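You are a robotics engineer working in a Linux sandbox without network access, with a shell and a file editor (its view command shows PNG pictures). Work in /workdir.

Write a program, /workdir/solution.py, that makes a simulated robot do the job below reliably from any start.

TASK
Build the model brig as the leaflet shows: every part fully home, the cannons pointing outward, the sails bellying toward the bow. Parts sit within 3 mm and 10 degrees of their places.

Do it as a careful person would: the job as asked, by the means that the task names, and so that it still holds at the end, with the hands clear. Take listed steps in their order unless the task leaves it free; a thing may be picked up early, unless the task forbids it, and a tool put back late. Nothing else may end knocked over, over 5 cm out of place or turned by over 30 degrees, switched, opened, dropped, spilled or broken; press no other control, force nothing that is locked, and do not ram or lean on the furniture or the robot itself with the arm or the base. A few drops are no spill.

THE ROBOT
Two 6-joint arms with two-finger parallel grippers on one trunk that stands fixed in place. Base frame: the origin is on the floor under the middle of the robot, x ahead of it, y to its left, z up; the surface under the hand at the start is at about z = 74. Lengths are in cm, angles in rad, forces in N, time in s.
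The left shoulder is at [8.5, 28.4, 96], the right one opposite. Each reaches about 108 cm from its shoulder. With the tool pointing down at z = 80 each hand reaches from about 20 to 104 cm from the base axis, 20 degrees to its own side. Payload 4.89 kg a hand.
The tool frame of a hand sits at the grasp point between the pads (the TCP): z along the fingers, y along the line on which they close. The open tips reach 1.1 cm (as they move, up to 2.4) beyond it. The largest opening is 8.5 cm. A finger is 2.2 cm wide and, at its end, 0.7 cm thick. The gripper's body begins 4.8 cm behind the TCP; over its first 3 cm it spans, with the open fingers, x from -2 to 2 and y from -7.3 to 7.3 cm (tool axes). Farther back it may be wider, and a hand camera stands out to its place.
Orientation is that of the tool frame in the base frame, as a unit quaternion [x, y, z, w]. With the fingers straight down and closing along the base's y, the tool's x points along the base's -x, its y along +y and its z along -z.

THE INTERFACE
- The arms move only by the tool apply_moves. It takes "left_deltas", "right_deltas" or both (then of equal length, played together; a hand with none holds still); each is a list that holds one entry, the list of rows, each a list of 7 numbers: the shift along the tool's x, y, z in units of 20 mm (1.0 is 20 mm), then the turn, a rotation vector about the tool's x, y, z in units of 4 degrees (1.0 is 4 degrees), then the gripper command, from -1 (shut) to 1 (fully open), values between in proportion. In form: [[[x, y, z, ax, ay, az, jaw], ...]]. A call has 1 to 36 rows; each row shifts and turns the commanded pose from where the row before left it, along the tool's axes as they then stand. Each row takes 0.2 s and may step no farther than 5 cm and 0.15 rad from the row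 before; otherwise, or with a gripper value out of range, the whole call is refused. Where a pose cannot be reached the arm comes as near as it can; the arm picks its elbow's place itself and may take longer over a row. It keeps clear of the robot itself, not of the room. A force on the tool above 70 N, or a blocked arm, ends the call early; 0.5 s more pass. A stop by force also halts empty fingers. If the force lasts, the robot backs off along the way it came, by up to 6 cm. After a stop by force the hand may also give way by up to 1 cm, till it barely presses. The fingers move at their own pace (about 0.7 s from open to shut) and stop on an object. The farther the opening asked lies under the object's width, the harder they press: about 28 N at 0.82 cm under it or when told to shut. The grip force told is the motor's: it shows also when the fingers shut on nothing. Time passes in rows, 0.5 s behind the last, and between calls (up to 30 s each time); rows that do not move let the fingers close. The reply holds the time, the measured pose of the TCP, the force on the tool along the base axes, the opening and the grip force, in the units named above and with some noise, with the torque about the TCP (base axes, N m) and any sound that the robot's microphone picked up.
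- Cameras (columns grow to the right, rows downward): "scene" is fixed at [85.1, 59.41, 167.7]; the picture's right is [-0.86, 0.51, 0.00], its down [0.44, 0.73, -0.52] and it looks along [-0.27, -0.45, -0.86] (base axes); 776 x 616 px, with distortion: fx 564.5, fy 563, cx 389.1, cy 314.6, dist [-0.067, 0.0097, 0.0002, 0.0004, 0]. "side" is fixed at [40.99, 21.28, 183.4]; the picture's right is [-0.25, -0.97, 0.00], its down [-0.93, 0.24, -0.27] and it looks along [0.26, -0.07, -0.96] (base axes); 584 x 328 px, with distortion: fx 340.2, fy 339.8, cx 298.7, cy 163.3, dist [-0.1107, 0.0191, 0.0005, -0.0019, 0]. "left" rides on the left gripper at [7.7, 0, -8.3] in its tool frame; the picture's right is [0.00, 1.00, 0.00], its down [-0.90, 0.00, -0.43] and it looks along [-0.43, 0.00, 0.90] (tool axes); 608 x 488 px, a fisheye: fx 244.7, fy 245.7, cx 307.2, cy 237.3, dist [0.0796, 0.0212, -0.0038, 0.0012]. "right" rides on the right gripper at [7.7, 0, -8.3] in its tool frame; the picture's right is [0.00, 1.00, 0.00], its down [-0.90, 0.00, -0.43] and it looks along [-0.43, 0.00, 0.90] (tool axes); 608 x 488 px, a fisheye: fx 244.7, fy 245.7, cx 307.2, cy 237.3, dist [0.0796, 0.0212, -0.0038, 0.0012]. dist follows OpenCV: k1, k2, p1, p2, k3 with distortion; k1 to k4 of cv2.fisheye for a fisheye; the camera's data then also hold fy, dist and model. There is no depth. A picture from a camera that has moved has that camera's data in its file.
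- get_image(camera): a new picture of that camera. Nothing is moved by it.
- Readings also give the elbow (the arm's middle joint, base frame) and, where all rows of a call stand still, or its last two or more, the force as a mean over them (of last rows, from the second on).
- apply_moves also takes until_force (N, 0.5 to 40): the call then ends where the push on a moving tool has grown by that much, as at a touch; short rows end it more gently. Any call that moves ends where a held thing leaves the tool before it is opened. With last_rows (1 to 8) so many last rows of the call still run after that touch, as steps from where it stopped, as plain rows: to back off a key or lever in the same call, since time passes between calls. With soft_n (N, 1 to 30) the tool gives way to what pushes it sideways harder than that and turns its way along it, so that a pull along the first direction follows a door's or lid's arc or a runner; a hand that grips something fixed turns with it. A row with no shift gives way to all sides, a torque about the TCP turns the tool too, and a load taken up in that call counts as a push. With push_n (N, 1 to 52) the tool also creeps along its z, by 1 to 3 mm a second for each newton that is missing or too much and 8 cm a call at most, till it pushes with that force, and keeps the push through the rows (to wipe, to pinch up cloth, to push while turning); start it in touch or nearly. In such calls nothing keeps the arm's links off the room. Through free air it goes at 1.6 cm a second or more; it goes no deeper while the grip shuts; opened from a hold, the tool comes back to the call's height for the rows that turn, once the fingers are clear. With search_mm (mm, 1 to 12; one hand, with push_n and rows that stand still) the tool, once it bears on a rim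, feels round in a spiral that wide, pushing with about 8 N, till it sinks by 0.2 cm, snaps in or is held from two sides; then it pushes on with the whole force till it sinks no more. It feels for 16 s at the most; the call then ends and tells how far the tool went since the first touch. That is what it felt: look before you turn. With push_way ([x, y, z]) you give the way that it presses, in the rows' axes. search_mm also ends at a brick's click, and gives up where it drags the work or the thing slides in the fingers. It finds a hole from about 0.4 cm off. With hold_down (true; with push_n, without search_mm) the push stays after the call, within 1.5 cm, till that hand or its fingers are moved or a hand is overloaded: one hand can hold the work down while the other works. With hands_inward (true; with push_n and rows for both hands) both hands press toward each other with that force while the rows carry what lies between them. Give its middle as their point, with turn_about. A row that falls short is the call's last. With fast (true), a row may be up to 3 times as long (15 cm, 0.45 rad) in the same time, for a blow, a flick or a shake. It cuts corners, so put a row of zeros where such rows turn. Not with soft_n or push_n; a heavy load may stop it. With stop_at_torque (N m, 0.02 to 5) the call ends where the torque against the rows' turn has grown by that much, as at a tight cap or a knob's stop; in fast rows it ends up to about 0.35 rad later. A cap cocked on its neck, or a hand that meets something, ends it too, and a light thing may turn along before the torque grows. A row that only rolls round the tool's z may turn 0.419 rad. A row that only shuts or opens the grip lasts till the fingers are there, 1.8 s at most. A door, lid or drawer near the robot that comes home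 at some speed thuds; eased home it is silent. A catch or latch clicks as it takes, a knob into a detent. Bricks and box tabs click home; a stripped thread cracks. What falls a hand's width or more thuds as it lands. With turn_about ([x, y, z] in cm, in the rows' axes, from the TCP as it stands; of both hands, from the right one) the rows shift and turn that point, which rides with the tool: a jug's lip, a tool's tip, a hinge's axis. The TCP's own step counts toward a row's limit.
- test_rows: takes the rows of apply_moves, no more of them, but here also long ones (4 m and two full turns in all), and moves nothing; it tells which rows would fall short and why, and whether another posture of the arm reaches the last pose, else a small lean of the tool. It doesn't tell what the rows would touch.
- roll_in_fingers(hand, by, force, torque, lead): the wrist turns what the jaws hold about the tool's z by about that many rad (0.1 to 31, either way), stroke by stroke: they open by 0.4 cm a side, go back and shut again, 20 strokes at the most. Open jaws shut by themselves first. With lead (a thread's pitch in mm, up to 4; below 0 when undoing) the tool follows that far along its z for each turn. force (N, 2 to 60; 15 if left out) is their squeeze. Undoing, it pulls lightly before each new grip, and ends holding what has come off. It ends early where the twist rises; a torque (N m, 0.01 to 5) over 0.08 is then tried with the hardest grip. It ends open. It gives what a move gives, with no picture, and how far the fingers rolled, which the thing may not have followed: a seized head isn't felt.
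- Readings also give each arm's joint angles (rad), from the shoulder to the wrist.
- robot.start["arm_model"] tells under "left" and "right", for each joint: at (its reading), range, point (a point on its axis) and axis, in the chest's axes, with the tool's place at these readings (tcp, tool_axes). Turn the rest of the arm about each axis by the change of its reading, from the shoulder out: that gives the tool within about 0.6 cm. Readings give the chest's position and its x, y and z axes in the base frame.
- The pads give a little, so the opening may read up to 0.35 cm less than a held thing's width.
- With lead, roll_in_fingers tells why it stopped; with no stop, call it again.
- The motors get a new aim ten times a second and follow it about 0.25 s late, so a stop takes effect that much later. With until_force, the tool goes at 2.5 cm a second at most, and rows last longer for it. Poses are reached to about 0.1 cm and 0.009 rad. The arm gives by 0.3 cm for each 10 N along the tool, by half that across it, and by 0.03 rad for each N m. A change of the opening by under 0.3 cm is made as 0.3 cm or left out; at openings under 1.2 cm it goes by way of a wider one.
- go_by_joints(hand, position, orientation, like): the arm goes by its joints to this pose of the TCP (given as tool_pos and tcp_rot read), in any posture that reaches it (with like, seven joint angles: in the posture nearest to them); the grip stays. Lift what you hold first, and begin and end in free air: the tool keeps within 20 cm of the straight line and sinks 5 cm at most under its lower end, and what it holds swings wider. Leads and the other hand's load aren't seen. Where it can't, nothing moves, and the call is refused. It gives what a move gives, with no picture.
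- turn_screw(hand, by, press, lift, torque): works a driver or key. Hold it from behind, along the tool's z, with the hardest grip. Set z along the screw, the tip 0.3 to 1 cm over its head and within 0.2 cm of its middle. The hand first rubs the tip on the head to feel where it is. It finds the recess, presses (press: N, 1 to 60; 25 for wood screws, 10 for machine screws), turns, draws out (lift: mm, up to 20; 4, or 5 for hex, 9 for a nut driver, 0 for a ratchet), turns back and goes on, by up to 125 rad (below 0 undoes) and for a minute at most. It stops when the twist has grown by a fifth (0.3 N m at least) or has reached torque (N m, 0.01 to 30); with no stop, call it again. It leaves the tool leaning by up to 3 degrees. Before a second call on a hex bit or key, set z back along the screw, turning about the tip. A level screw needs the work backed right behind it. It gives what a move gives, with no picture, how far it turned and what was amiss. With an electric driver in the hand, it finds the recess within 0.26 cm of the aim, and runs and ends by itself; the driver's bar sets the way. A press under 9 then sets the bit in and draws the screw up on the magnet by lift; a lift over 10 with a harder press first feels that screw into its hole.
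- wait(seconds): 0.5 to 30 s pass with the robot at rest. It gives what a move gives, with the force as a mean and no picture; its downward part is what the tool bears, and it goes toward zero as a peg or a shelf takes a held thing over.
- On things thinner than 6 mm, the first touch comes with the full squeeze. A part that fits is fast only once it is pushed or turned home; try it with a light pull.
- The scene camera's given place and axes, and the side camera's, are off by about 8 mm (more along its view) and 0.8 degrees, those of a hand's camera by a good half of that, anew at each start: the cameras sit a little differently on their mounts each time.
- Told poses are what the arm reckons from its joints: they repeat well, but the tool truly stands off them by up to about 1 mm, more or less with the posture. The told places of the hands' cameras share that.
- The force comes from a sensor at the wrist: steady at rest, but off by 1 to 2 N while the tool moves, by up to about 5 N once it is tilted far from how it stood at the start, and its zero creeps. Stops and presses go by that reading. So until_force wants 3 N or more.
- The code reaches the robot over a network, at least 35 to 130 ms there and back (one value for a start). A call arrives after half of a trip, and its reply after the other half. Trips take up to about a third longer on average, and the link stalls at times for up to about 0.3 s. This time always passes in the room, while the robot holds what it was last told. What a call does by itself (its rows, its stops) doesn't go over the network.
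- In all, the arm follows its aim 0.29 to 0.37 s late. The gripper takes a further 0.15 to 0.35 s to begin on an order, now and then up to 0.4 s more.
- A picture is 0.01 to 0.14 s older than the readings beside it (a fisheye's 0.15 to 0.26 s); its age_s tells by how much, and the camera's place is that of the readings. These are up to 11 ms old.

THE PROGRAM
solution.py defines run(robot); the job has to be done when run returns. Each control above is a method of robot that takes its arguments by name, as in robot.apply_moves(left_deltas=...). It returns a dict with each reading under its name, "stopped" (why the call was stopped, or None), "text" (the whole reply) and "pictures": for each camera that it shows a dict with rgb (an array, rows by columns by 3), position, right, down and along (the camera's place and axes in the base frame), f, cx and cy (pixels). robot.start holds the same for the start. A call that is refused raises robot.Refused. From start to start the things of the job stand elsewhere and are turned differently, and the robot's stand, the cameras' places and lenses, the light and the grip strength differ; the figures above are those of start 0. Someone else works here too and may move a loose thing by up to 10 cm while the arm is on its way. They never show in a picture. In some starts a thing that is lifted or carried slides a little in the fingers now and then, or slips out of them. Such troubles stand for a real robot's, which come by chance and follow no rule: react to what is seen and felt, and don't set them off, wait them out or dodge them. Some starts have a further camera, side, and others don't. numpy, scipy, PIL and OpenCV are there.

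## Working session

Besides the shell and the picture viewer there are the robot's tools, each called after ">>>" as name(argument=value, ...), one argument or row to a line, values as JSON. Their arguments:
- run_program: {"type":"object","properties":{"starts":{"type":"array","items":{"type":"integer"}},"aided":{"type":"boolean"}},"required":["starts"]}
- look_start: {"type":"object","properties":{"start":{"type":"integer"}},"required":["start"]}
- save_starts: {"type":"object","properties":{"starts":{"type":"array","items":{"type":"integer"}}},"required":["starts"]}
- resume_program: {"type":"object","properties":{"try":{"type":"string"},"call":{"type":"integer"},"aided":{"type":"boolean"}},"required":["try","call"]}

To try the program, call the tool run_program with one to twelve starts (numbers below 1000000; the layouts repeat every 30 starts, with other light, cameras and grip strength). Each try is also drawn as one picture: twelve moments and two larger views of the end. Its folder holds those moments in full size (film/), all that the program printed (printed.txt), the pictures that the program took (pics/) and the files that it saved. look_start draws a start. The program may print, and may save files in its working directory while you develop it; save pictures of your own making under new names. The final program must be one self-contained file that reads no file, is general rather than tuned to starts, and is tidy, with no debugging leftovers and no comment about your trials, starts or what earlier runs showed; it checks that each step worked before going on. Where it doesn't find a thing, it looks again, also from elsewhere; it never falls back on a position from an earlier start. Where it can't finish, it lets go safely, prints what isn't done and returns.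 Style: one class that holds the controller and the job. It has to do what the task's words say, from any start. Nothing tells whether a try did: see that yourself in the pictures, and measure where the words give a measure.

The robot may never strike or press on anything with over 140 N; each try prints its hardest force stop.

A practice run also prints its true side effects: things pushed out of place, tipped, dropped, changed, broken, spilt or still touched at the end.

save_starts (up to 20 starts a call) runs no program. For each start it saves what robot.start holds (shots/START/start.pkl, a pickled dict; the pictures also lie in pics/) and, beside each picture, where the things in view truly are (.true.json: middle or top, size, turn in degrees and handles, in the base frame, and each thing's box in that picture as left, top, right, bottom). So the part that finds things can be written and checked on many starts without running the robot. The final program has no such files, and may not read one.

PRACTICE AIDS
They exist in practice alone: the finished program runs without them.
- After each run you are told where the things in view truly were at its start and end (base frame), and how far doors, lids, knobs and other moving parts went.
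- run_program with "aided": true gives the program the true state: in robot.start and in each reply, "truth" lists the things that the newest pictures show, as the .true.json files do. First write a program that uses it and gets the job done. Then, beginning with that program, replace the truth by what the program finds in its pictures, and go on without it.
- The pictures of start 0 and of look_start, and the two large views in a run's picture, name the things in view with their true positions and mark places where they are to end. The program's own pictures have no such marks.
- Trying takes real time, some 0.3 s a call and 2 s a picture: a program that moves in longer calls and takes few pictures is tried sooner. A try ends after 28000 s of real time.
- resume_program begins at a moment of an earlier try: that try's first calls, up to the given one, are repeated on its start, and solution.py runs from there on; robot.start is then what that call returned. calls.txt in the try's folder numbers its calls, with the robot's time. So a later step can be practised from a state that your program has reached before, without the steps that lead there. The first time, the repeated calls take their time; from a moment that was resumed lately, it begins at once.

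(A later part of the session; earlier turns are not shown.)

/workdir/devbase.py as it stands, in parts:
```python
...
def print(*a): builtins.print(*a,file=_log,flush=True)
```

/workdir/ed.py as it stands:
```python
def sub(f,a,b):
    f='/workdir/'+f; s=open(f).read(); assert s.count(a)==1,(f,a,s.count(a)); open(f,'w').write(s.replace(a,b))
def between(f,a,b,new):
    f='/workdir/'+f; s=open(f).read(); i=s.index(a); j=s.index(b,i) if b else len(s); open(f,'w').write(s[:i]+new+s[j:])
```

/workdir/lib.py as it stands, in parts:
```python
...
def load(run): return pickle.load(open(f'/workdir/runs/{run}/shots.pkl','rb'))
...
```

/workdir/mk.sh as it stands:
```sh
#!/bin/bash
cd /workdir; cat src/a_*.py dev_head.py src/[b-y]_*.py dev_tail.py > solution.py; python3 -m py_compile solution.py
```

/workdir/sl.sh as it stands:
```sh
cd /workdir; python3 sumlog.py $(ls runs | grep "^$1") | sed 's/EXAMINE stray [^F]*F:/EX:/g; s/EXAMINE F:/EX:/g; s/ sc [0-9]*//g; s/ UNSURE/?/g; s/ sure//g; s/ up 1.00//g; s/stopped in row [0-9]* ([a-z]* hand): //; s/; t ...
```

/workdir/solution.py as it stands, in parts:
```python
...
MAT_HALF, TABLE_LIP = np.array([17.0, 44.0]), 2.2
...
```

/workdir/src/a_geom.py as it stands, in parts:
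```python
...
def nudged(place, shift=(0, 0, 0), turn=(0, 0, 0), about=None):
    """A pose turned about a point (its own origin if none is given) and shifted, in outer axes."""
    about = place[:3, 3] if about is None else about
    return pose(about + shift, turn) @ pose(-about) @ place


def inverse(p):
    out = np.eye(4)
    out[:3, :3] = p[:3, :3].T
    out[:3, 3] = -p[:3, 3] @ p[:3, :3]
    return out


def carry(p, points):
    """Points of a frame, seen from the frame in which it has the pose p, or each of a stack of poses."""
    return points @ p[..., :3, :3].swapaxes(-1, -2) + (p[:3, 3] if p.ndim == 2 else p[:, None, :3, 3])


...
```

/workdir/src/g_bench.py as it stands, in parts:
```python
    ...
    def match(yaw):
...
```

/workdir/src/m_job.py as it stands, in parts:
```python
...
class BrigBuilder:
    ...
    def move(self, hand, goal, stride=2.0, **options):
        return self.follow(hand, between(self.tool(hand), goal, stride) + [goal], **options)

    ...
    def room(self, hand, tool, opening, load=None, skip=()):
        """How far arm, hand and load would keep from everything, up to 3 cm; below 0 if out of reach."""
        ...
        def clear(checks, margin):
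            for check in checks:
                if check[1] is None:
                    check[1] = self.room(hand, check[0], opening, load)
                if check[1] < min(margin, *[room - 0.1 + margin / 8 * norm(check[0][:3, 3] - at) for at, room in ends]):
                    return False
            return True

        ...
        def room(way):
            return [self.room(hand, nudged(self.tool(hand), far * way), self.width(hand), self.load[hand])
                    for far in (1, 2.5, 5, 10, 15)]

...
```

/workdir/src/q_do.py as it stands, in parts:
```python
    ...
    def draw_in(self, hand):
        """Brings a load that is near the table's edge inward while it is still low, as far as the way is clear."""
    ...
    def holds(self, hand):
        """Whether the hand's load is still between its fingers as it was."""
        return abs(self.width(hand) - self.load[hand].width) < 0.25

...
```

```bash
cd /workdir && cat t8.py | head -40; wc -l h1.txt h2.txt; cat h1.txt h2.txt | cut -c1-130 | head -20
```

```text
from devlib import *
import re
kinds=make_kinds(); hs=make_shape(hull_pieces(),0.5); ls=make_shape(leaflet_pieces(),1.2)
wanted=[s.kind for st in make_seats(kinds) for s in st]
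for r in sys.argv[1:]:
    D=loadrun(r); L=open(f'runs/{r}/log.txt').read(); m=re.search(r'DISCOVER (\d+) views',L)
    n=int(m[1]) if m else 20; last=int(re.findall(r'picture (\d+)',L[:m.start()])[-1]) if m else 19
    V=[view_at(D,i) for i in range(last+1-n,last+1)]; t=time.process_time()
    w=[p for nm,p,_ in V[-1].s.get('world',[]) if nm=='hull']; hull=w[0] if w else D['hull']
    m=find_mat(V,hull); l,q=find_leaflet(V,m)
    g=bench_ground(m,m[:3,3],MAT_HALF+13); F=find_parts(wanted,V,g,[(hs,hull),(ls,l)]); t=time.process_time()-t
    left=list(F); bad=[]
    for x in all_truth(int(r.split('start')[1])%30):
        n,p=truth_place(x); c=[f for f in left if f.kind.name==n and norm(carry(f.place,f.shape.middle)[:2]-x['centre'][:2])<1.2]
        if not c: bad.append(f"MISSED {n} {x['centre']} {x['tilt']}"); continue
        f=c[0]; left=[o for o in left if o is not f]; tilt=np.degrees(np.arccos(np.clip(f.place[2,2],-1,1)))
        a=min(angle_between(f.place,p@v) for v in f.kind.variants); d=f.place[:3,3]-p[:3,3]
        if (x['tilt']>5 and abs(tilt-x['tilt'])>8) or (x['tilt']<=5 and (a>6 or norm(d)>0.35)): bad.append(f"{n} tilt {x['tilt']}/{tilt:.0f} ang {a:.0f} d {d.round(2)} sc {f.score:.0f} sh {f.share:.2f} sure {f.sure}")
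    print(r,'cpu',round(t,1),'n',len(F),'unsure',sum(not f.sure for f in F),'extra',[(f.kind.name,f.place[:3,3].round().tolist(),float(round(f.place[2,2],2)),round(f.score),float(round(f.share,2))) for f in left],*['\n      '+b for b in bad],flush=True)
  36 h1.txt
  32 h2.txt
  68 total
012_start33 cpu 37.0 n 17 unsure 4 extra [('pennant', [61.0, -15.0, 75.0], 1.0, 10, 0.54)] 
      pennant tilt 0/76 ang 177 d [-0.01  0.66  0.44] sc 8 sh 0.46 sure False
012_start35 cpu 18.0 n 17 unsure 3 extra [('pennant', [50.0, -40.0, 75.0], 1.0, 9, 0.4)]
012_start42 cpu 17.2 n 17 unsure 5 extra [('cannon', [83.0, 36.0, 74.0], 0.95, 18, 0.48), ('pennant', [51.0, -32.0, 75.0], 1.0, 10
      MISSED cannon [83.9, 35.4, 75.4] 21
012_start45 cpu 25.6 n 17 unsure 3 extra [('pennant', [85.0, -39.0, 75.0], 1.0, 11, 0.53)]
012_start50 cpu 20.3 n 17 unsure 5 extra [('pennant', [53.0, -15.0, 75.0], 1.0, 7, 0.43)] 
      cannon tilt 0/9 ang 9 d [0.12 0.21 0.04] sc 14 sh 0.46 sure False
012_start56 cpu 17.4 n 17 unsure 5 extra [('pennant', [53.0, -41.0, 75.0], 1.0, 10, 0.41)]
014_start37 cpu 18.2 n 17 unsure 4 extra [('pennant', [51.0, -39.0, 75.0], 1.0, 8, 0.55)]
018_start32 cpu 15.7 n 17 unsure 5 extra [('pennant', [61.0, -41.0, 75.0], 1.0, 10, 0.53)]
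021_start62 cpu 15.9 n 17 unsure 6 extra [('pennant', [61.0, -41.0, 75.0], 1.0, 11, 0.38)]
021_start65 cpu 17.7 n 17 unsure 3 extra [('pennant', [50.0, -40.0, 75.0], 1.0, 12, 0.4)]
021_start87 cpu 17.1 n 17 unsure 1 extra [('pennant', [60.0, -17.0, 75.0], 1.0, 11, 0.49)]
021_start89 cpu 16.2 n 17 unsure 1 extra [('pennant', [61.0, -24.0, 75.0], 1.0, 11, 0.55)]
022_start66 cpu 16.1 n 17 unsure 2 extra [('pennant', [58.0, -43.0, 75.0], 1.0, 9, 0.52)]
022_start73 cpu 16.2 n 17 unsure 3 extra [('pennant', [56.0, -27.0, 75.0], 1.0, 10, 0.53)] 
      cannon tilt 0/11 ang 11 d [ 0.2  -0.12 -0.09] sc 18 sh 0.43 sure False
022_start84 cpu 19.3 n 17 unsure 2 extra [('pennant', [49.0, -38.0, 75.0], 1.0, 9, 0.5)]
023_start71 cpu 16.1 n 17 unsure 3 extra [('pennant', [55.0, -33.0, 75.0], 1.0, 9, 0.58)]
```

```bash
cd /workdir && cat h1.txt h2.txt | grep -c "n 17"; cat h1.txt h2.txt | grep -v "n 17 unsure [0-9]* extra \[('pennant', [^)]*)\]$" | cut -c1-170; ./mk.sh
```

```text
61
012_start33 cpu 37.0 n 17 unsure 4 extra [('pennant', [61.0, -15.0, 75.0], 1.0, 10, 0.54)] 
      pennant tilt 0/76 ang 177 d [-0.01  0.66  0.44] sc 8 sh 0.46 sure False
012_start42 cpu 17.2 n 17 unsure 5 extra [('cannon', [83.0, 36.0, 74.0], 0.95, 18, 0.48), ('pennant', [51.0, -32.0, 75.0], 1.0, 10, 0.48)] 
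      MISSED cannon [83.9, 35.4, 75.4] 21
012_start50 cpu 20.3 n 17 unsure 5 extra [('pennant', [53.0, -15.0, 75.0], 1.0, 7, 0.43)] 
      cannon tilt 0/9 ang 9 d [0.12 0.21 0.04] sc 14 sh 0.46 sure False
022_start73 cpu 16.2 n 17 unsure 3 extra [('pennant', [56.0, -27.0, 75.0], 1.0, 10, 0.53)] 
      cannon tilt 0/11 ang 11 d [ 0.2  -0.12 -0.09] sc 18 sh 0.43 sure False
026_start1002 cpu 16.9 n 17 unsure 4 extra [('cannon', [83.0, 36.0, 75.0], 0.94, 15, 0.51), ('pennant', [51.0, -32.0, 75.0], 1.0, 10, 0.46)] 
      MISSED cannon [83.9, 35.4, 75.4] 21
018_start31 cpu 15.3 n 17 unsure 3 extra [('pennant', [57.0, -16.0, 75.0], 1.0, 9, 0.57)] 
      narrow sail tilt 2/1 ang 1 d [ 0.48 -0.01  0.01] sc 72 sh 0.56 sure True
023_start79 cpu 16.6 n 17 unsure 3 extra [('pennant', [48.0, -16.0, 75.0], 1.0, 11, 0.35)] 
      topmast tilt 0/0 ang 11 d [-0.09  0.04 -0.04] sc 32 sh 0.45 sure True
```

>>> run_program(
  starts=[125,129,1026,1030,1033,1034,1045,1048],
)

```text
start 125: the program ran to its end; ended at 933 s after 432 calls; force stops 0; side effects: none; picture: runs/031_start125/film.png
truly, at the start (base frame, cm): ship cannon middle [41.6, 9.6, 75.3], turned -169.0 degrees; ship cannon middle [45.1, 3.3, 76.1], turned -29.0 degrees; ship cannon middle [50.7, 5.0, 76.1], turned -88.0 degrees; ship cannon middle [55.9, 1.5, 76.1], turned -6.0 degrees; deck house middle [45.7, -25.3, 76.7], turned -11.0 degrees; ship boat middle [52.0, -11.3, 76.0], turned 177.0 degrees; ship helm middle [51.4, -52.8, 74.9], turned -103.0 degrees; thick mast middle [71.0, -37.0, 80.9], turned -90.0 degrees; wide sail middle [68.0, 31.2, 78.9], turned -90.0 degrees; topmast middle [47.8, -47.3, 79.5], turned -143.0 degrees; narrow sail middle [52.0, 31.2, 79.1], turned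 -90.0 degrees; pennant middle [50.0, -33.9, 76.8], turned -166.0 degrees; thick mast middle [71.0, -44.0, 80.9], turned -90.0 degrees; wide sail middle [68.0, 23.7, 78.9], turned -90.0 degrees; topmast middle [59.2, -43.0, 79.5], turned -144.0 degrees; narrow sail middle [52.0, 23.7, 79.1], turned -90.0 degrees
truly, at the end (base frame, cm): ship cannon middle [68.7, -8.9, 82.9], turned 90.0 degrees; ship cannon middle [61.3, -8.9, 82.9], turned -90.0 degrees; ship cannon middle [61.3, -0.5, 82.9], turned -90.0 degrees; ship cannon middle [68.7, -0.4, 82.9], turned 90.0 degrees; deck house middle [65.0, 8.4, 83.5], turned 90.0 degrees; ship boat middle [65.0, -4.7, 82.8], turned -90.0 degrees; ship helm middle [65.0, 13.4, 83.6], turned 90.0 degrees; thick mast middle [65.0, -13.5, 86.1], turned -90.0 degrees; wide sail middle [65.0, 2.4, 88.0], turned -90.0 degrees; topmast middle [65.0, -13.5, 95.6], turned -180.0 degrees; narrow sail middle [65.1, 2.4, 96.4], turned -90.0 degrees; pennant middle [65.1, -14.9, 101.0], turned -90.0 degrees; thick mast middle [65.0, 3.3, 86.1], turned -90.0 degrees; wide sail middle [65.1, -14.3, 88.0], turned -90.0 degrees; topmast middle [65.1, 3.3, 95.6], turned -90.0 degrees; narrow sail middle [65.1, -14.4, 96.4], turned -90.0 degrees
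The brig is built.

start 129: the program ran to its end; ended at 907 s after 414 calls; force stops 0; side effects: none; picture: runs/031_start129/film.png
truly, at the start (base frame, cm): ship cannon middle [57.6, 22.0, 76.1], turned -72.0 degrees; ship cannon middle [67.9, -12.3, 76.1], turned -23.0 degrees; ship cannon middle [72.3, 9.3, 76.1], turned -173.0 degrees; ship cannon middle [71.1, 3.0, 76.1], turned 36.0 degrees; deck house middle [58.6, -9.9, 76.7], turned 82.0 degrees; ship boat middle [66.5, -3.5, 76.0], turned -84.0 degrees; ship helm middle [67.8, 13.0, 76.8], turned -2.0 degrees; thick mast middle [86.0, -32.0, 80.9], turned -90.0 degrees; wide sail middle [83.0, 36.2, 78.9], turned -90.0 degrees; topmast middle [89.0, -43.9, 79.5], turned -25.0 degrees; narrow sail middle [67.0, 36.2, 79.1], turned -90.0 degrees; pennant middle [73.5, -43.2, 76.8], turned -171.0 degrees; thick mast middle [86.0, -39.0, 80.9], turned -90.0 degrees; wide sail middle [83.0, 28.7, 78.9], turned -90.0 degrees; topmast middle [90.5, -34.0, 79.5], turned -179.0 degrees; narrow sail middle [67.0, 28.7, 79.1], turned -90.0 degrees
truly, at the end (base frame, cm): ship cannon middle [76.3, 4.5, 82.9], turned -91.0 degrees; ship cannon middle [76.3, -4.0, 82.9], turned -90.0 degrees; ship cannon middle [83.7, -4.0, 82.9], turned 90.0 degrees; ship cannon middle [83.7, 4.5, 82.9], turned 90.0 degrees; deck house middle [80.0, 13.3, 83.5], turned 90.0 degrees; ship boat middle [80.0, 0.3, 82.8], turned -90.0 degrees; ship helm middle [80.0, 18.4, 83.6], turned 90.0 degrees; thick mast middle [80.0, 8.3, 86.1], turned -90.0 degrees; wide sail middle [80.0, 7.4, 88.0], turned -90.0 degrees; topmast middle [80.0, -8.6, 95.6], turned 1.0 degrees; narrow sail middle [80.0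, 7.4, 96.4], turned -90.0 degrees; pennant middle [80.1, -10.0, 101.0], turned -90.0 degrees; thick mast middle [80.0, -8.5, 86.1], turned -89.0 degrees; wide sail middle [80.0, -9.4, 88.0], turned -89.0 degrees; topmast middle [80.0, 8.3, 95.5], turned -180.0 degrees; narrow sail middle [80.0, -9.5, 96.4], turned -89.0 degrees
The brig is built.

start 1026: the program ran to its end; ended at 881 s after 420 calls; force stops 0; side effects: none; picture: runs/031_start1026/film.png
truly, at the start (base frame, cm): ship cannon middle [59.9, 12.1, 76.1], turned -20.0 degrees; ship cannon middle [60.4, -20.6, 76.1], turned 122.0 degrees; ship cannon middle [66.1, -5.8, 76.1], turned -132.0 degrees; ship cannon middle [60.7, -0.6, 76.1], turned -81.0 degrees; deck house middle [53.8, -19.8, 76.7], turned 116.0 degrees; ship boat middle [65.9, 4.2, 76.0], turned -75.0 degrees; ship helm middle [65.7, -21.3, 76.8], turned 126.0 degrees; thick mast middle [81.0, -37.0, 80.9], turned -90.0 degrees; wide sail middle [78.0, 31.2, 78.9], turned -90.0 degrees; topmast middle [69.0, -42.1, 79.5], turned -137.0 degrees; narrow sail middle [62.0, 31.2, 79.1], turned -90.0 degrees; pennant middle [77.1, -33.6, 76.8], turned -85.0 degrees; thick mast middle [81.0, -44.0, 80.9], turned -90.0 degrees; wide sail middle [78.0, 23.7, 78.9], turned -90.0 degrees; topmast middle [86.1, -44.6, 79.5], turned 3.0 degrees; narrow sail middle [62.0, 23.7, 79.1], turned -90.0 degrees
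truly, at the end (base frame, cm): ship cannon middle [71.4, -0.5, 82.9], turned -90.0 degrees; ship cannon middle [78.7, -9.0, 82.9], turned 90.0 degrees; ship cannon middle [78.7, -0.5, 82.9], turned 90.0 degrees; ship cannon middle [71.3, -9.0, 82.9], turned -90.0 degrees; deck house middle [75.0, 8.3, 83.5], turned 90.0 degrees; ship boat middle [75.0, -4.7, 82.8], turned 90.0 degrees; ship helm middle [75.0, 13.4, 83.6], turned 90.0 degrees; thick mast middle [75.0, -13.5, 86.1], turned -90.0 degrees; wide sail middle [75.1, 2.4, 88.0], turned -90.0 degrees; topmast middle [75.0, -13.6, 95.6], turned -90.0 degrees; narrow sail middle [75.1, 2.3, 96.4], turned -90.0 degrees; pennant middle [75.0, 1.8, 101.0], turned -90.0 degrees; thick mast middle [75.0, 3.3, 86.1], turned -90.0 degrees; wide sail middle [75.0, -14.4, 88.0], turned -90.0 degrees; topmast middle [75.1, 3.2, 95.6], turned 0.0 degrees; narrow sail middle [75.0, -14.4, 96.4], turned -90.0 degrees
The brig is built.

start 1030: the program ran to its end; ended at 891 s after 439 calls; force stops 0; side effects: none; picture: runs/031_start1030/film.png
truly, at the start (base frame, cm): ship cannon middle [43.6, 53.7, 76.1], turned 136.0 degrees; ship cannon middle [37.8, 23.5, 76.1], turned -43.0 degrees; ship cannon middle [45.7, 20.0, 76.1], turned -88.0 degrees; ship cannon middle [50.9, 8.2, 76.1], turned 43.0 degrees; deck house middle [40.3, -1.1, 76.7], turned 30.0 degrees; ship boat middle [48.8, 1.8, 76.0], turned 84.0 degrees; ship helm middle [38.5, -7.4, 76.8], turned 117.0 degrees; thick mast middle [66.0, -22.0, 80.9], turned -90.0 degrees; wide sail middle [63.0, 46.2, 78.9], turned -90.0 degrees; topmast middle [43.9, -27.2, 79.5], turned -125.0 degrees; narrow sail middle [47.0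, 46.2, 79.1], turned -90.0 degrees; pennant middle [72.5, -18.8, 76.8], turned 48.0 degrees; thick mast middle [66.0, -29.0, 80.9], turned -90.0 degrees; wide sail middle [63.0, 38.7, 78.9], turned -90.0 degrees; topmast middle [61.1, -23.8, 79.5], turned 108.0 degrees; narrow sail middle [47.0, 38.7, 79.1], turned -90.0 degrees
truly, at the end (base frame, cm): ship cannon middle [63.7, 6.0, 82.9], turned 91.0 degrees; ship cannon middle [63.7, 14.5, 82.9], turned 90.0 degrees; ship cannon middle [56.3, 6.0, 82.9], turned -90.0 degrees; ship cannon middle [56.3, 14.5, 82.9], turned -90.0 degrees; deck house middle [60.1, 23.3, 83.5], turned -90.0 degrees; ship boat middle [60.1, 10.2, 82.8], turned 90.0 degrees; ship helm middle [60.0, 28.4, 83.6], turned 90.0 degrees; thick mast middle [60.0, 18.3, 86.1], turned -90.0 degrees; wide sail middle [60.0, 17.4, 88.0], turned -90.0 degrees; topmast middle [60.1, 18.2, 95.5], turned -90.0 degrees; narrow sail middle [60.1, 17.4, 96.4], turned -90.0 degrees; pennant middle [60.1, 0.1, 101.0], turned -90.0 degrees; thick mast middle [60.0, 1.5, 86.1], turned -90.0 degrees; wide sail middle [60.1, 0.6, 88.0], turned -90.0 degrees; topmast middle [60.1, 1.4, 95.5], turned 90.0 degrees; narrow sail middle [60.1, 0.6, 96.4], turned -90.0 degrees
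The brig is built.

start 1033: the program ran to its end; ended at 860 s after 418 calls; force stops 0; side effects: none; picture: runs/031_start1033/film.png
truly, at the start (base frame, cm): ship cannon middle [58.8, 29.3, 76.1], turned 91.0 degrees; ship cannon middle [54.0, 14.3, 76.1], turned 173.0 degrees; ship cannon middle [67.0, 9.0, 76.1], turned -8.0 degrees; ship cannon middle [60.7, 9.4, 76.1], turned -81.0 degrees; deck house middle [59.0, -10.3, 76.7], turned -7.0 degrees; ship boat middle [64.2, -1.5, 76.0], turned -4.0 degrees; ship helm middle [72.9, -39.2, 76.8], turned 154.0 degrees; thick mast middle [81.0, -27.0, 80.9], turned -90.0 degrees; wide sail middle [78.0, 41.2, 78.9], turned -90.0 degrees; topmast middle [67.7, -28.0, 79.5], turned -5.0 degrees; narrow sail middle [62.0, 41.2, 79.1], turned -90.0 degrees; pennant middle [76.0, -33.4, 76.8], turned -180.0 degrees; thick mast middle [81.0, -34.0, 80.9], turned -90.0 degrees; wide sail middle [78.0, 33.7, 78.9], turned -90.0 degrees; topmast middle [64.6, -35.4, 79.5], turned 123.0 degrees; narrow sail middle [62.0, 33.7, 79.1], turned -90.0 degrees
truly, at the end (base frame, cm): ship cannon middle [78.7, 9.5, 82.9], turned 90.0 degrees; ship cannon middle [71.3, 1.1, 82.9], turned -90.0 degrees; ship cannon middle [78.7, 1.0, 82.9], turned 90.0 degrees; ship cannon middle [71.3, 9.6, 82.9], turned -90.0 degrees; deck house middle [75.1, 18.3, 83.5], turned -90.0 degrees; ship boat middle [75.0, 5.3, 82.8], turned -91.0 degrees; ship helm middle [75.0, 23.4, 83.6], turned 90.0 degrees; thick mast middle [75.0, 13.3, 86.1], turned -90.0 degrees; wide sail middle [75.0, 12.4, 88.0], turned -90.0 degrees; topmast middle [75.0, -3.5, 95.5], turned 0.0 degrees; narrow sail middle [75.1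, 12.4, 96.4], turned -90.0 degrees; pennant middle [75.0, -4.9, 101.0], turned -90.0 degrees; thick mast middle [75.0, -3.5, 86.1], turned -90.0 degrees; wide sail middle [75.0, -4.3, 88.0], turned -90.0 degrees; topmast middle [75.0, 13.2, 95.6], turned 90.0 degrees; narrow sail middle [75.0, -4.3, 96.4], turned -90.0 degrees
The brig is built.

start 1034: the program ran to its end; ended at 901 s after 428 calls; force stops 0; side effects: none; picture: runs/031_start1034/film.png
truly, at the start (base frame, cm): ship cannon middle [46.7, 14.0, 75.3], turned 9.0 degrees; ship cannon middle [60.2, 28.5, 76.1], turned 27.0 degrees; ship cannon middle [59.4, 18.8, 76.1], turned -42.0 degrees; ship cannon middle [55.7, 14.4, 76.1], turned -81.0 degrees; deck house middle [59.9, -1.3, 76.7], turned 151.0 degrees; ship boat middle [58.9, 7.7, 76.0], turned -56.0 degrees; ship helm middle [48.4, -4.5, 76.8], turned 107.0 degrees; thick mast middle [76.0, -22.0, 80.9], turned -90.0 degrees; wide sail middle [73.0, 46.2, 78.9], turned -90.0 degrees; topmast middle [69.9, -25.7, 79.5], turned 52.0 degrees; narrow sail middle [57.0, 46.2, 79.1], turned -90.0 degrees; pennant middle [85.0, -22.0, 74.7], turned 66.0 degrees; thick mast middle [76.0, -29.0, 80.9], turned -90.0 degrees; wide sail middle [73.0, 38.7, 78.9], turned -90.0 degrees; topmast middle [49.9, -21.4, 79.5], turned 61.0 degrees; narrow sail middle [57.0, 38.7, 79.1], turned -90.0 degrees
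truly, at the end (base frame, cm): ship cannon middle [66.3, 14.5, 82.9], turned -90.0 degrees; ship cannon middle [73.7, 14.5, 82.9], turned 90.0 degrees; ship cannon middle [73.7, 6.0, 82.9], turned 90.0 degrees; ship cannon middle [66.3, 6.0, 82.9], turned -90.0 degrees; deck house middle [70.0, 23.3, 83.5], turned 90.0 degrees; ship boat middle [70.0, 10.2, 82.8], turned -90.0 degrees; ship helm middle [70.0, 28.4, 83.6], turned 90.0 degrees; thick mast middle [70.0, 18.3, 86.1], turned -90.0 degrees; wide sail middle [70.0, 17.4, 88.0], turned -90.0 degrees; topmast middle [70.0, 1.4, 95.6], turned 90.0 degrees; narrow sail middle [70.1, 17.3, 96.4], turned -90.0 degrees; pennant middle [70.0, 16.8, 101.0], turned -90.0 degrees; thick mast middle [70.0, 1.5, 86.1], turned -90.0 degrees; wide sail middle [70.0, 0.6, 88.0], turned -90.0 degrees; topmast middle [70.0, 18.2, 95.6], turned 90.0 degrees; narrow sail middle [70.0, 0.5, 96.4], turned -90.0 degrees
The brig is built.

start 1045: the program ran to its end; ended at 862 s after 397 calls; force stops 0; side effects: none; picture: runs/031_start1045/film.png
truly, at the start (base frame, cm): ship cannon middle [43.4, 41.6, 76.1], turned 53.0 degrees; ship cannon middle [37.0, -8.6, 75.3], turned 0.0 degrees; ship cannon middle [45.6, 3.2, 76.1], turned 164.0 degrees; ship cannon middle [50.3, 0.9, 76.1], turned 0.0 degrees; deck house middle [48.2, -11.7, 76.7], turned -101.0 degrees; ship boat middle [47.4, 11.4, 76.0], turned 99.0 degrees; ship helm middle [41.8, -5.0, 76.8], turned -136.0 degrees; thick mast middle [66.0, -32.0, 80.9], turned -90.0 degrees; wide sail middle [63.0, 36.2, 78.9], turned -90.0 degrees; topmast middle [52.8, -30.0, 79.5], turned -8.0 degrees; narrow sail middle [47.0, 36.2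, 79.1], turned -90.0 degrees; pennant middle [41.0, -34.7, 76.8], turned -52.0 degrees; thick mast middle [66.0, -39.0, 80.9], turned -90.0 degrees; wide sail middle [63.0, 28.7, 78.9], turned -90.0 degrees; topmast middle [59.6, -37.2, 79.5], turned -81.0 degrees; narrow sail middle [47.0, 28.7, 79.1], turned -90.0 degrees
truly, at the end (base frame, cm): ship cannon middle [56.3, -4.0, 82.9], turned -90.0 degrees; ship cannon middle [63.7, 4.5, 82.9], turned 90.0 degrees; ship cannon middle [63.7, -4.0, 82.9], turned 90.0 degrees; ship cannon middle [56.3, 4.5, 82.9], turned -90.0 degrees; deck house middle [60.0, 13.3, 83.5], turned -90.0 degrees; ship boat middle [60.0, 0.2, 82.8], turned 90.0 degrees; ship helm middle [60.0, 18.4, 83.6], turned -90.0 degrees; thick mast middle [60.0, -8.5, 86.1], turned -180.0 degrees; wide sail middle [60.0, 7.4, 88.0], turned -90.0 degrees; topmast middle [60.0, 8.3, 95.5], turned 0.0 degrees; narrow sail middle [60.1, 7.4, 96.4], turned -90.0 degrees; pennant middle [60.0, 6.9, 101.0], turned -90.0 degrees; thick mast middle [60.0, 8.3, 86.1], turned -90.0 degrees; wide sail middle [60.0, -9.4, 88.0], turned -90.0 degrees; topmast middle [60.0, -8.6, 95.6], turned -90.0 degrees; narrow sail middle [60.0, -9.4, 96.4], turned -90.0 degrees
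The brig is built.

start 1048: the program ran to its end; ended at 852 s after 401 calls; force stops 0; side effects: none; picture: runs/031_start1048/film.png
truly, at the start (base frame, cm): ship cannon middle [52.5, -8.2, 75.9], turned 123.0 degrees; ship cannon middle [63.7, 36.4, 76.1], turned 13.0 degrees; ship cannon middle [60.7, 5.0, 76.1], turned -88.0 degrees; ship cannon middle [65.7, 0.7, 76.1], turned -84.0 degrees; deck house middle [63.1, -28.2, 76.7], turned 77.0 degrees; ship boat middle [61.5, -8.5, 76.0], turned -84.0 degrees; ship helm middle [55.3, -18.2, 76.8], turned 11.0 degrees; thick mast middle [81.0, -37.0, 80.9], turned -90.0 degrees; wide sail middle [78.0, 31.2, 78.9], turned -90.0 degrees; topmast middle [59.1, -48.1, 79.5], turned -171.0 degrees; narrow sail middle [62.0, 31.2, 79.1], turned -90.0 degrees; pennant middle [67.5, -34.6, 76.8], turned -41.0 degrees; thick mast middle [81.0, -44.0, 80.9], turned -90.0 degrees; wide sail middle [78.0, 23.7, 78.9], turned -90.0 degrees; topmast middle [86.0, -29.8, 79.5], turned -18.0 degrees; narrow sail middle [62.0, 23.7, 79.1], turned -90.0 degrees
truly, at the end (base frame, cm): ship cannon middle [78.7, -8.9, 82.9], turned 90.0 degrees; ship cannon middle [78.7, -0.4, 82.9], turned 90.0 degrees; ship cannon middle [71.4, -9.0, 82.9], turned -90.0 degrees; ship cannon middle [71.3, -0.4, 82.9], turned -90.0 degrees; deck house middle [75.0, 8.3, 83.5], turned 90.0 degrees; ship boat middle [75.0, -4.7, 82.8], turned -90.0 degrees; ship helm middle [75.0, 13.4, 83.6], turned 90.0 degrees; thick mast middle [75.0, -13.5, 86.1], turned -90.0 degrees; wide sail middle [75.0, 2.5, 88.0], turned -90.0 degrees; topmast middle [75.1, -13.5, 95.6], turned -180.0 degrees; narrow sail middle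 [75.0, 2.4, 96.4], turned -90.0 degrees; pennant middle [75.0, -14.9, 101.0], turned -90.0 degrees; thick mast middle [75.0, 3.3, 86.1], turned -90.0 degrees; wide sail middle [75.0, -14.3, 88.0], turned -90.0 degrees; topmast middle [75.0, 3.3, 95.6], turned 0.0 degrees; narrow sail middle [75.0, -14.4, 96.4], turned -90.0 degrees
The brig is built.
```

```bash
cd /workdir && cp -r src old/src13; bash sl.sh 031 | grep "^##\|FAIL\|STOP\|GONE\|NO ROUTE\|PUSH" | cut -c1-260; cat > t64.py <<'E'
import re,glob,sys,pickle,numpy as np
for f in sorted(glob.glob(f'runs/{sys.argv[1]}*/log.txt')):
    edge=pickle.load(open(f[:-7]+'shots.pkl','rb'))['mat'][0,3]-17; out=[]
    for blk in open(f).read().split('===== ')[1:]:
        if 'approach' not in blk: continue
        kind=re.match(r'([a-z ]*) [SR]',blk).group(1); st=np.array(re.match(r'[^\[]*\[([^\]]*)\]',blk).group(1).split(),float)
        if st[0]-edge>7.5: continue
        mv=re.findall(r't=\d+ [lr] (\d+) [^\[]*\[([^\]]*)\] F \[([^\]]*)\]',blk.split('approach')[1])
        if len(mv)<4: continue
        a,b=[np.array(m[1].split(),float) for m in mv[2:4]]
        out.append(f"{kind[:4]} {st[0]-edge:.0f}->"+(f"{st[0]-edge+(b-a)[0]:.0f}(y{(b-a)[1]:.0f},z{(b-a)[2]:.0f})" if int(mv[3][0])<14 else 'none'))
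    print(f.split('/')[1],'; '.join(out))
E
python3 t64.py 031
```

```text
## 031_start1026
## 031_start1030
## 031_start1033
## 031_start1034
## 031_start1045
## 031_start1048
## 031_start125
## 031_start129
031_start1026 cann 7->9(y1,z0); cann 7->9(y0,z0); deck 1->9(y3,z-0); penn 5->9(y0,z-0)
031_start1030 cann 5->9(y1,z-0); cann 0->9(y0,z-0); deck 2->9(y-0,z0); helm 0->9(y-0,z-0); topm 6->9(y0,z0); penn 2->9(y0,z-0)
031_start1033 cann 1->9(y-0,z0); cann 7->9(y0,z-0); cann 5->9(y-1,z-0); cann 7->9(y-0,z0); deck 6->9(y0,z0); penn 3->8(y0,z-0)
031_start1034 cann -1->9(y-0,z0); helm 0->9(y-0,z-0); topm 2->9(y0,z-0); penn 7->8(y-0,z0)
031_start1045 cann 7->9(y0,z0); cann 5->9(y1,z0); cann -1->none; helm 4->9(y-0,z-0); penn 2->9(y-0,z0)
031_start1048 cann -1->9(y8,z0); helm 2->9(y0,z0); topm 6->9(y4,z-0)
031_start125 cann 2->8(y-5,z-0); cann -1->9(y-0,z-0); deck 3->9(y0,z0); topm 5->9(y-0,z0); penn 7->9(y0,z0)
031_start129 cann 0->8(y0,z-0); deck 1->9(y0,z0); penn 3->9(y0,z0)
```

```bash
cd /workdir && grep -A10 "===== cannon SEAT \[ *37" runs/031_start1045/log.txt | cut -c1-130
```

```text
(no output)
```

```bash
cd /workdir && grep -A10 "===== cannon [A-Z]* \[ *3[67]" runs/031_start1045/log.txt | cut -c1-130; grep "found" runs/031_start1045/log.txt | head -17 | cut -c1-60 | grep "helm\|house\|cannon"
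```

```text
===== cannon SEAT [36.97 -7.89 73.98] [  -0.    -0.  -179.4] left cost 0.819 w 1.6 3.2 2.5 tool [0.  0.  3.4] [ 127.3 -127.3    0.
  [100] t=206 l 16  [36.97 -7.89 83.42] F [-0.5, -0.1, 0.0] w 3.19 
  [101] picture 33 left
approach 0.522 [-0.06 -0.01  0.  ] [-0.  -0.  -1.7]
  [102] t=210 l 15 {'until_force': 8} [36.99 -7.91 77.45] F [-0.9, -0.5, 0.1] w 3.19 
  [103] t=212 l 1  [36.99 -7.91 77.45] F [-0.9, -0.2, 0.4] w 1.6 
  [104] t=214 l 5  [36.99 -7.92 79.48] F [-0.9, -0.2, -0.9] w 1.6 
  [105] t=218 l 15  [ 46.98 -25.2   79.43] F [-1.1, 0.2, -0.5] w 1.6 
  [106] t=222 l 21  [63.1   4.39 87.2 ] F [-0.3, -0.5, -0.3] w 1.6 
  [107] picture 34 left
load [0 0 0] 0.51 [0 1 0] 0.42 [ 0 -1  0] 0.41
   found deck house [ 48.15 -11.73  74.71] [-0.   0.  78.7] 
   found cannon [36.97 -7.89 73.98] [  -0.    -0.  -179.4] u
   found cannon [50.29  1.69 74.81] [  -0.    -0.  -179.3] u
   found cannon [45.4   2.39 74.8 ] [  0.    0.  -16.3] up 1
   found cannon [42.71 42.17 74.  ] [   0.    0. -128.] up 1
   found helm [41.71 -5.02 74.77] [-0.   0.  43.5] up 1.00 s
```

```bash
cd /workdir && python3 - <<'E'
from ed import *
between('src/q_do.py','    def draw_in(','    def holds(','''    def draw_in(self, hand):
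        """Brings a load that is near the table's edge inward while it is still low, as far as the way is clear."""
        tool, load = self.tool(hand), self.load[hand]
        short = EDGE_BERTH - MAT_HALF[0] - carry(inverse(self.mat) @ tool @ load.grip, load.rest.centre)[0]
        need = min(self.room(hand, tool, load.width, load) - 0.1, 1.0)

        def clear_run(way):
            poses = (nudged(tool, far * way) for far in np.arange(1, short, 0.5))
            return list(itertools.takewhile(lambda p: self.room(hand, p, load.width, load) > need, poses))

        ways = [self.mat[:3, :3] @ (1, aside, slope) for aside in np.linspace(-1.6, 1.6, 9) for slope in (0, 0.5, 1.2)]
        longest = max(map(clear_run, sorted(ways, key=norm)), key=len)
        if longest and self.holds(hand):
            self.move(hand, longest[-1], 1.5)

''')
E
./mk.sh
```

```text
(no output)
```

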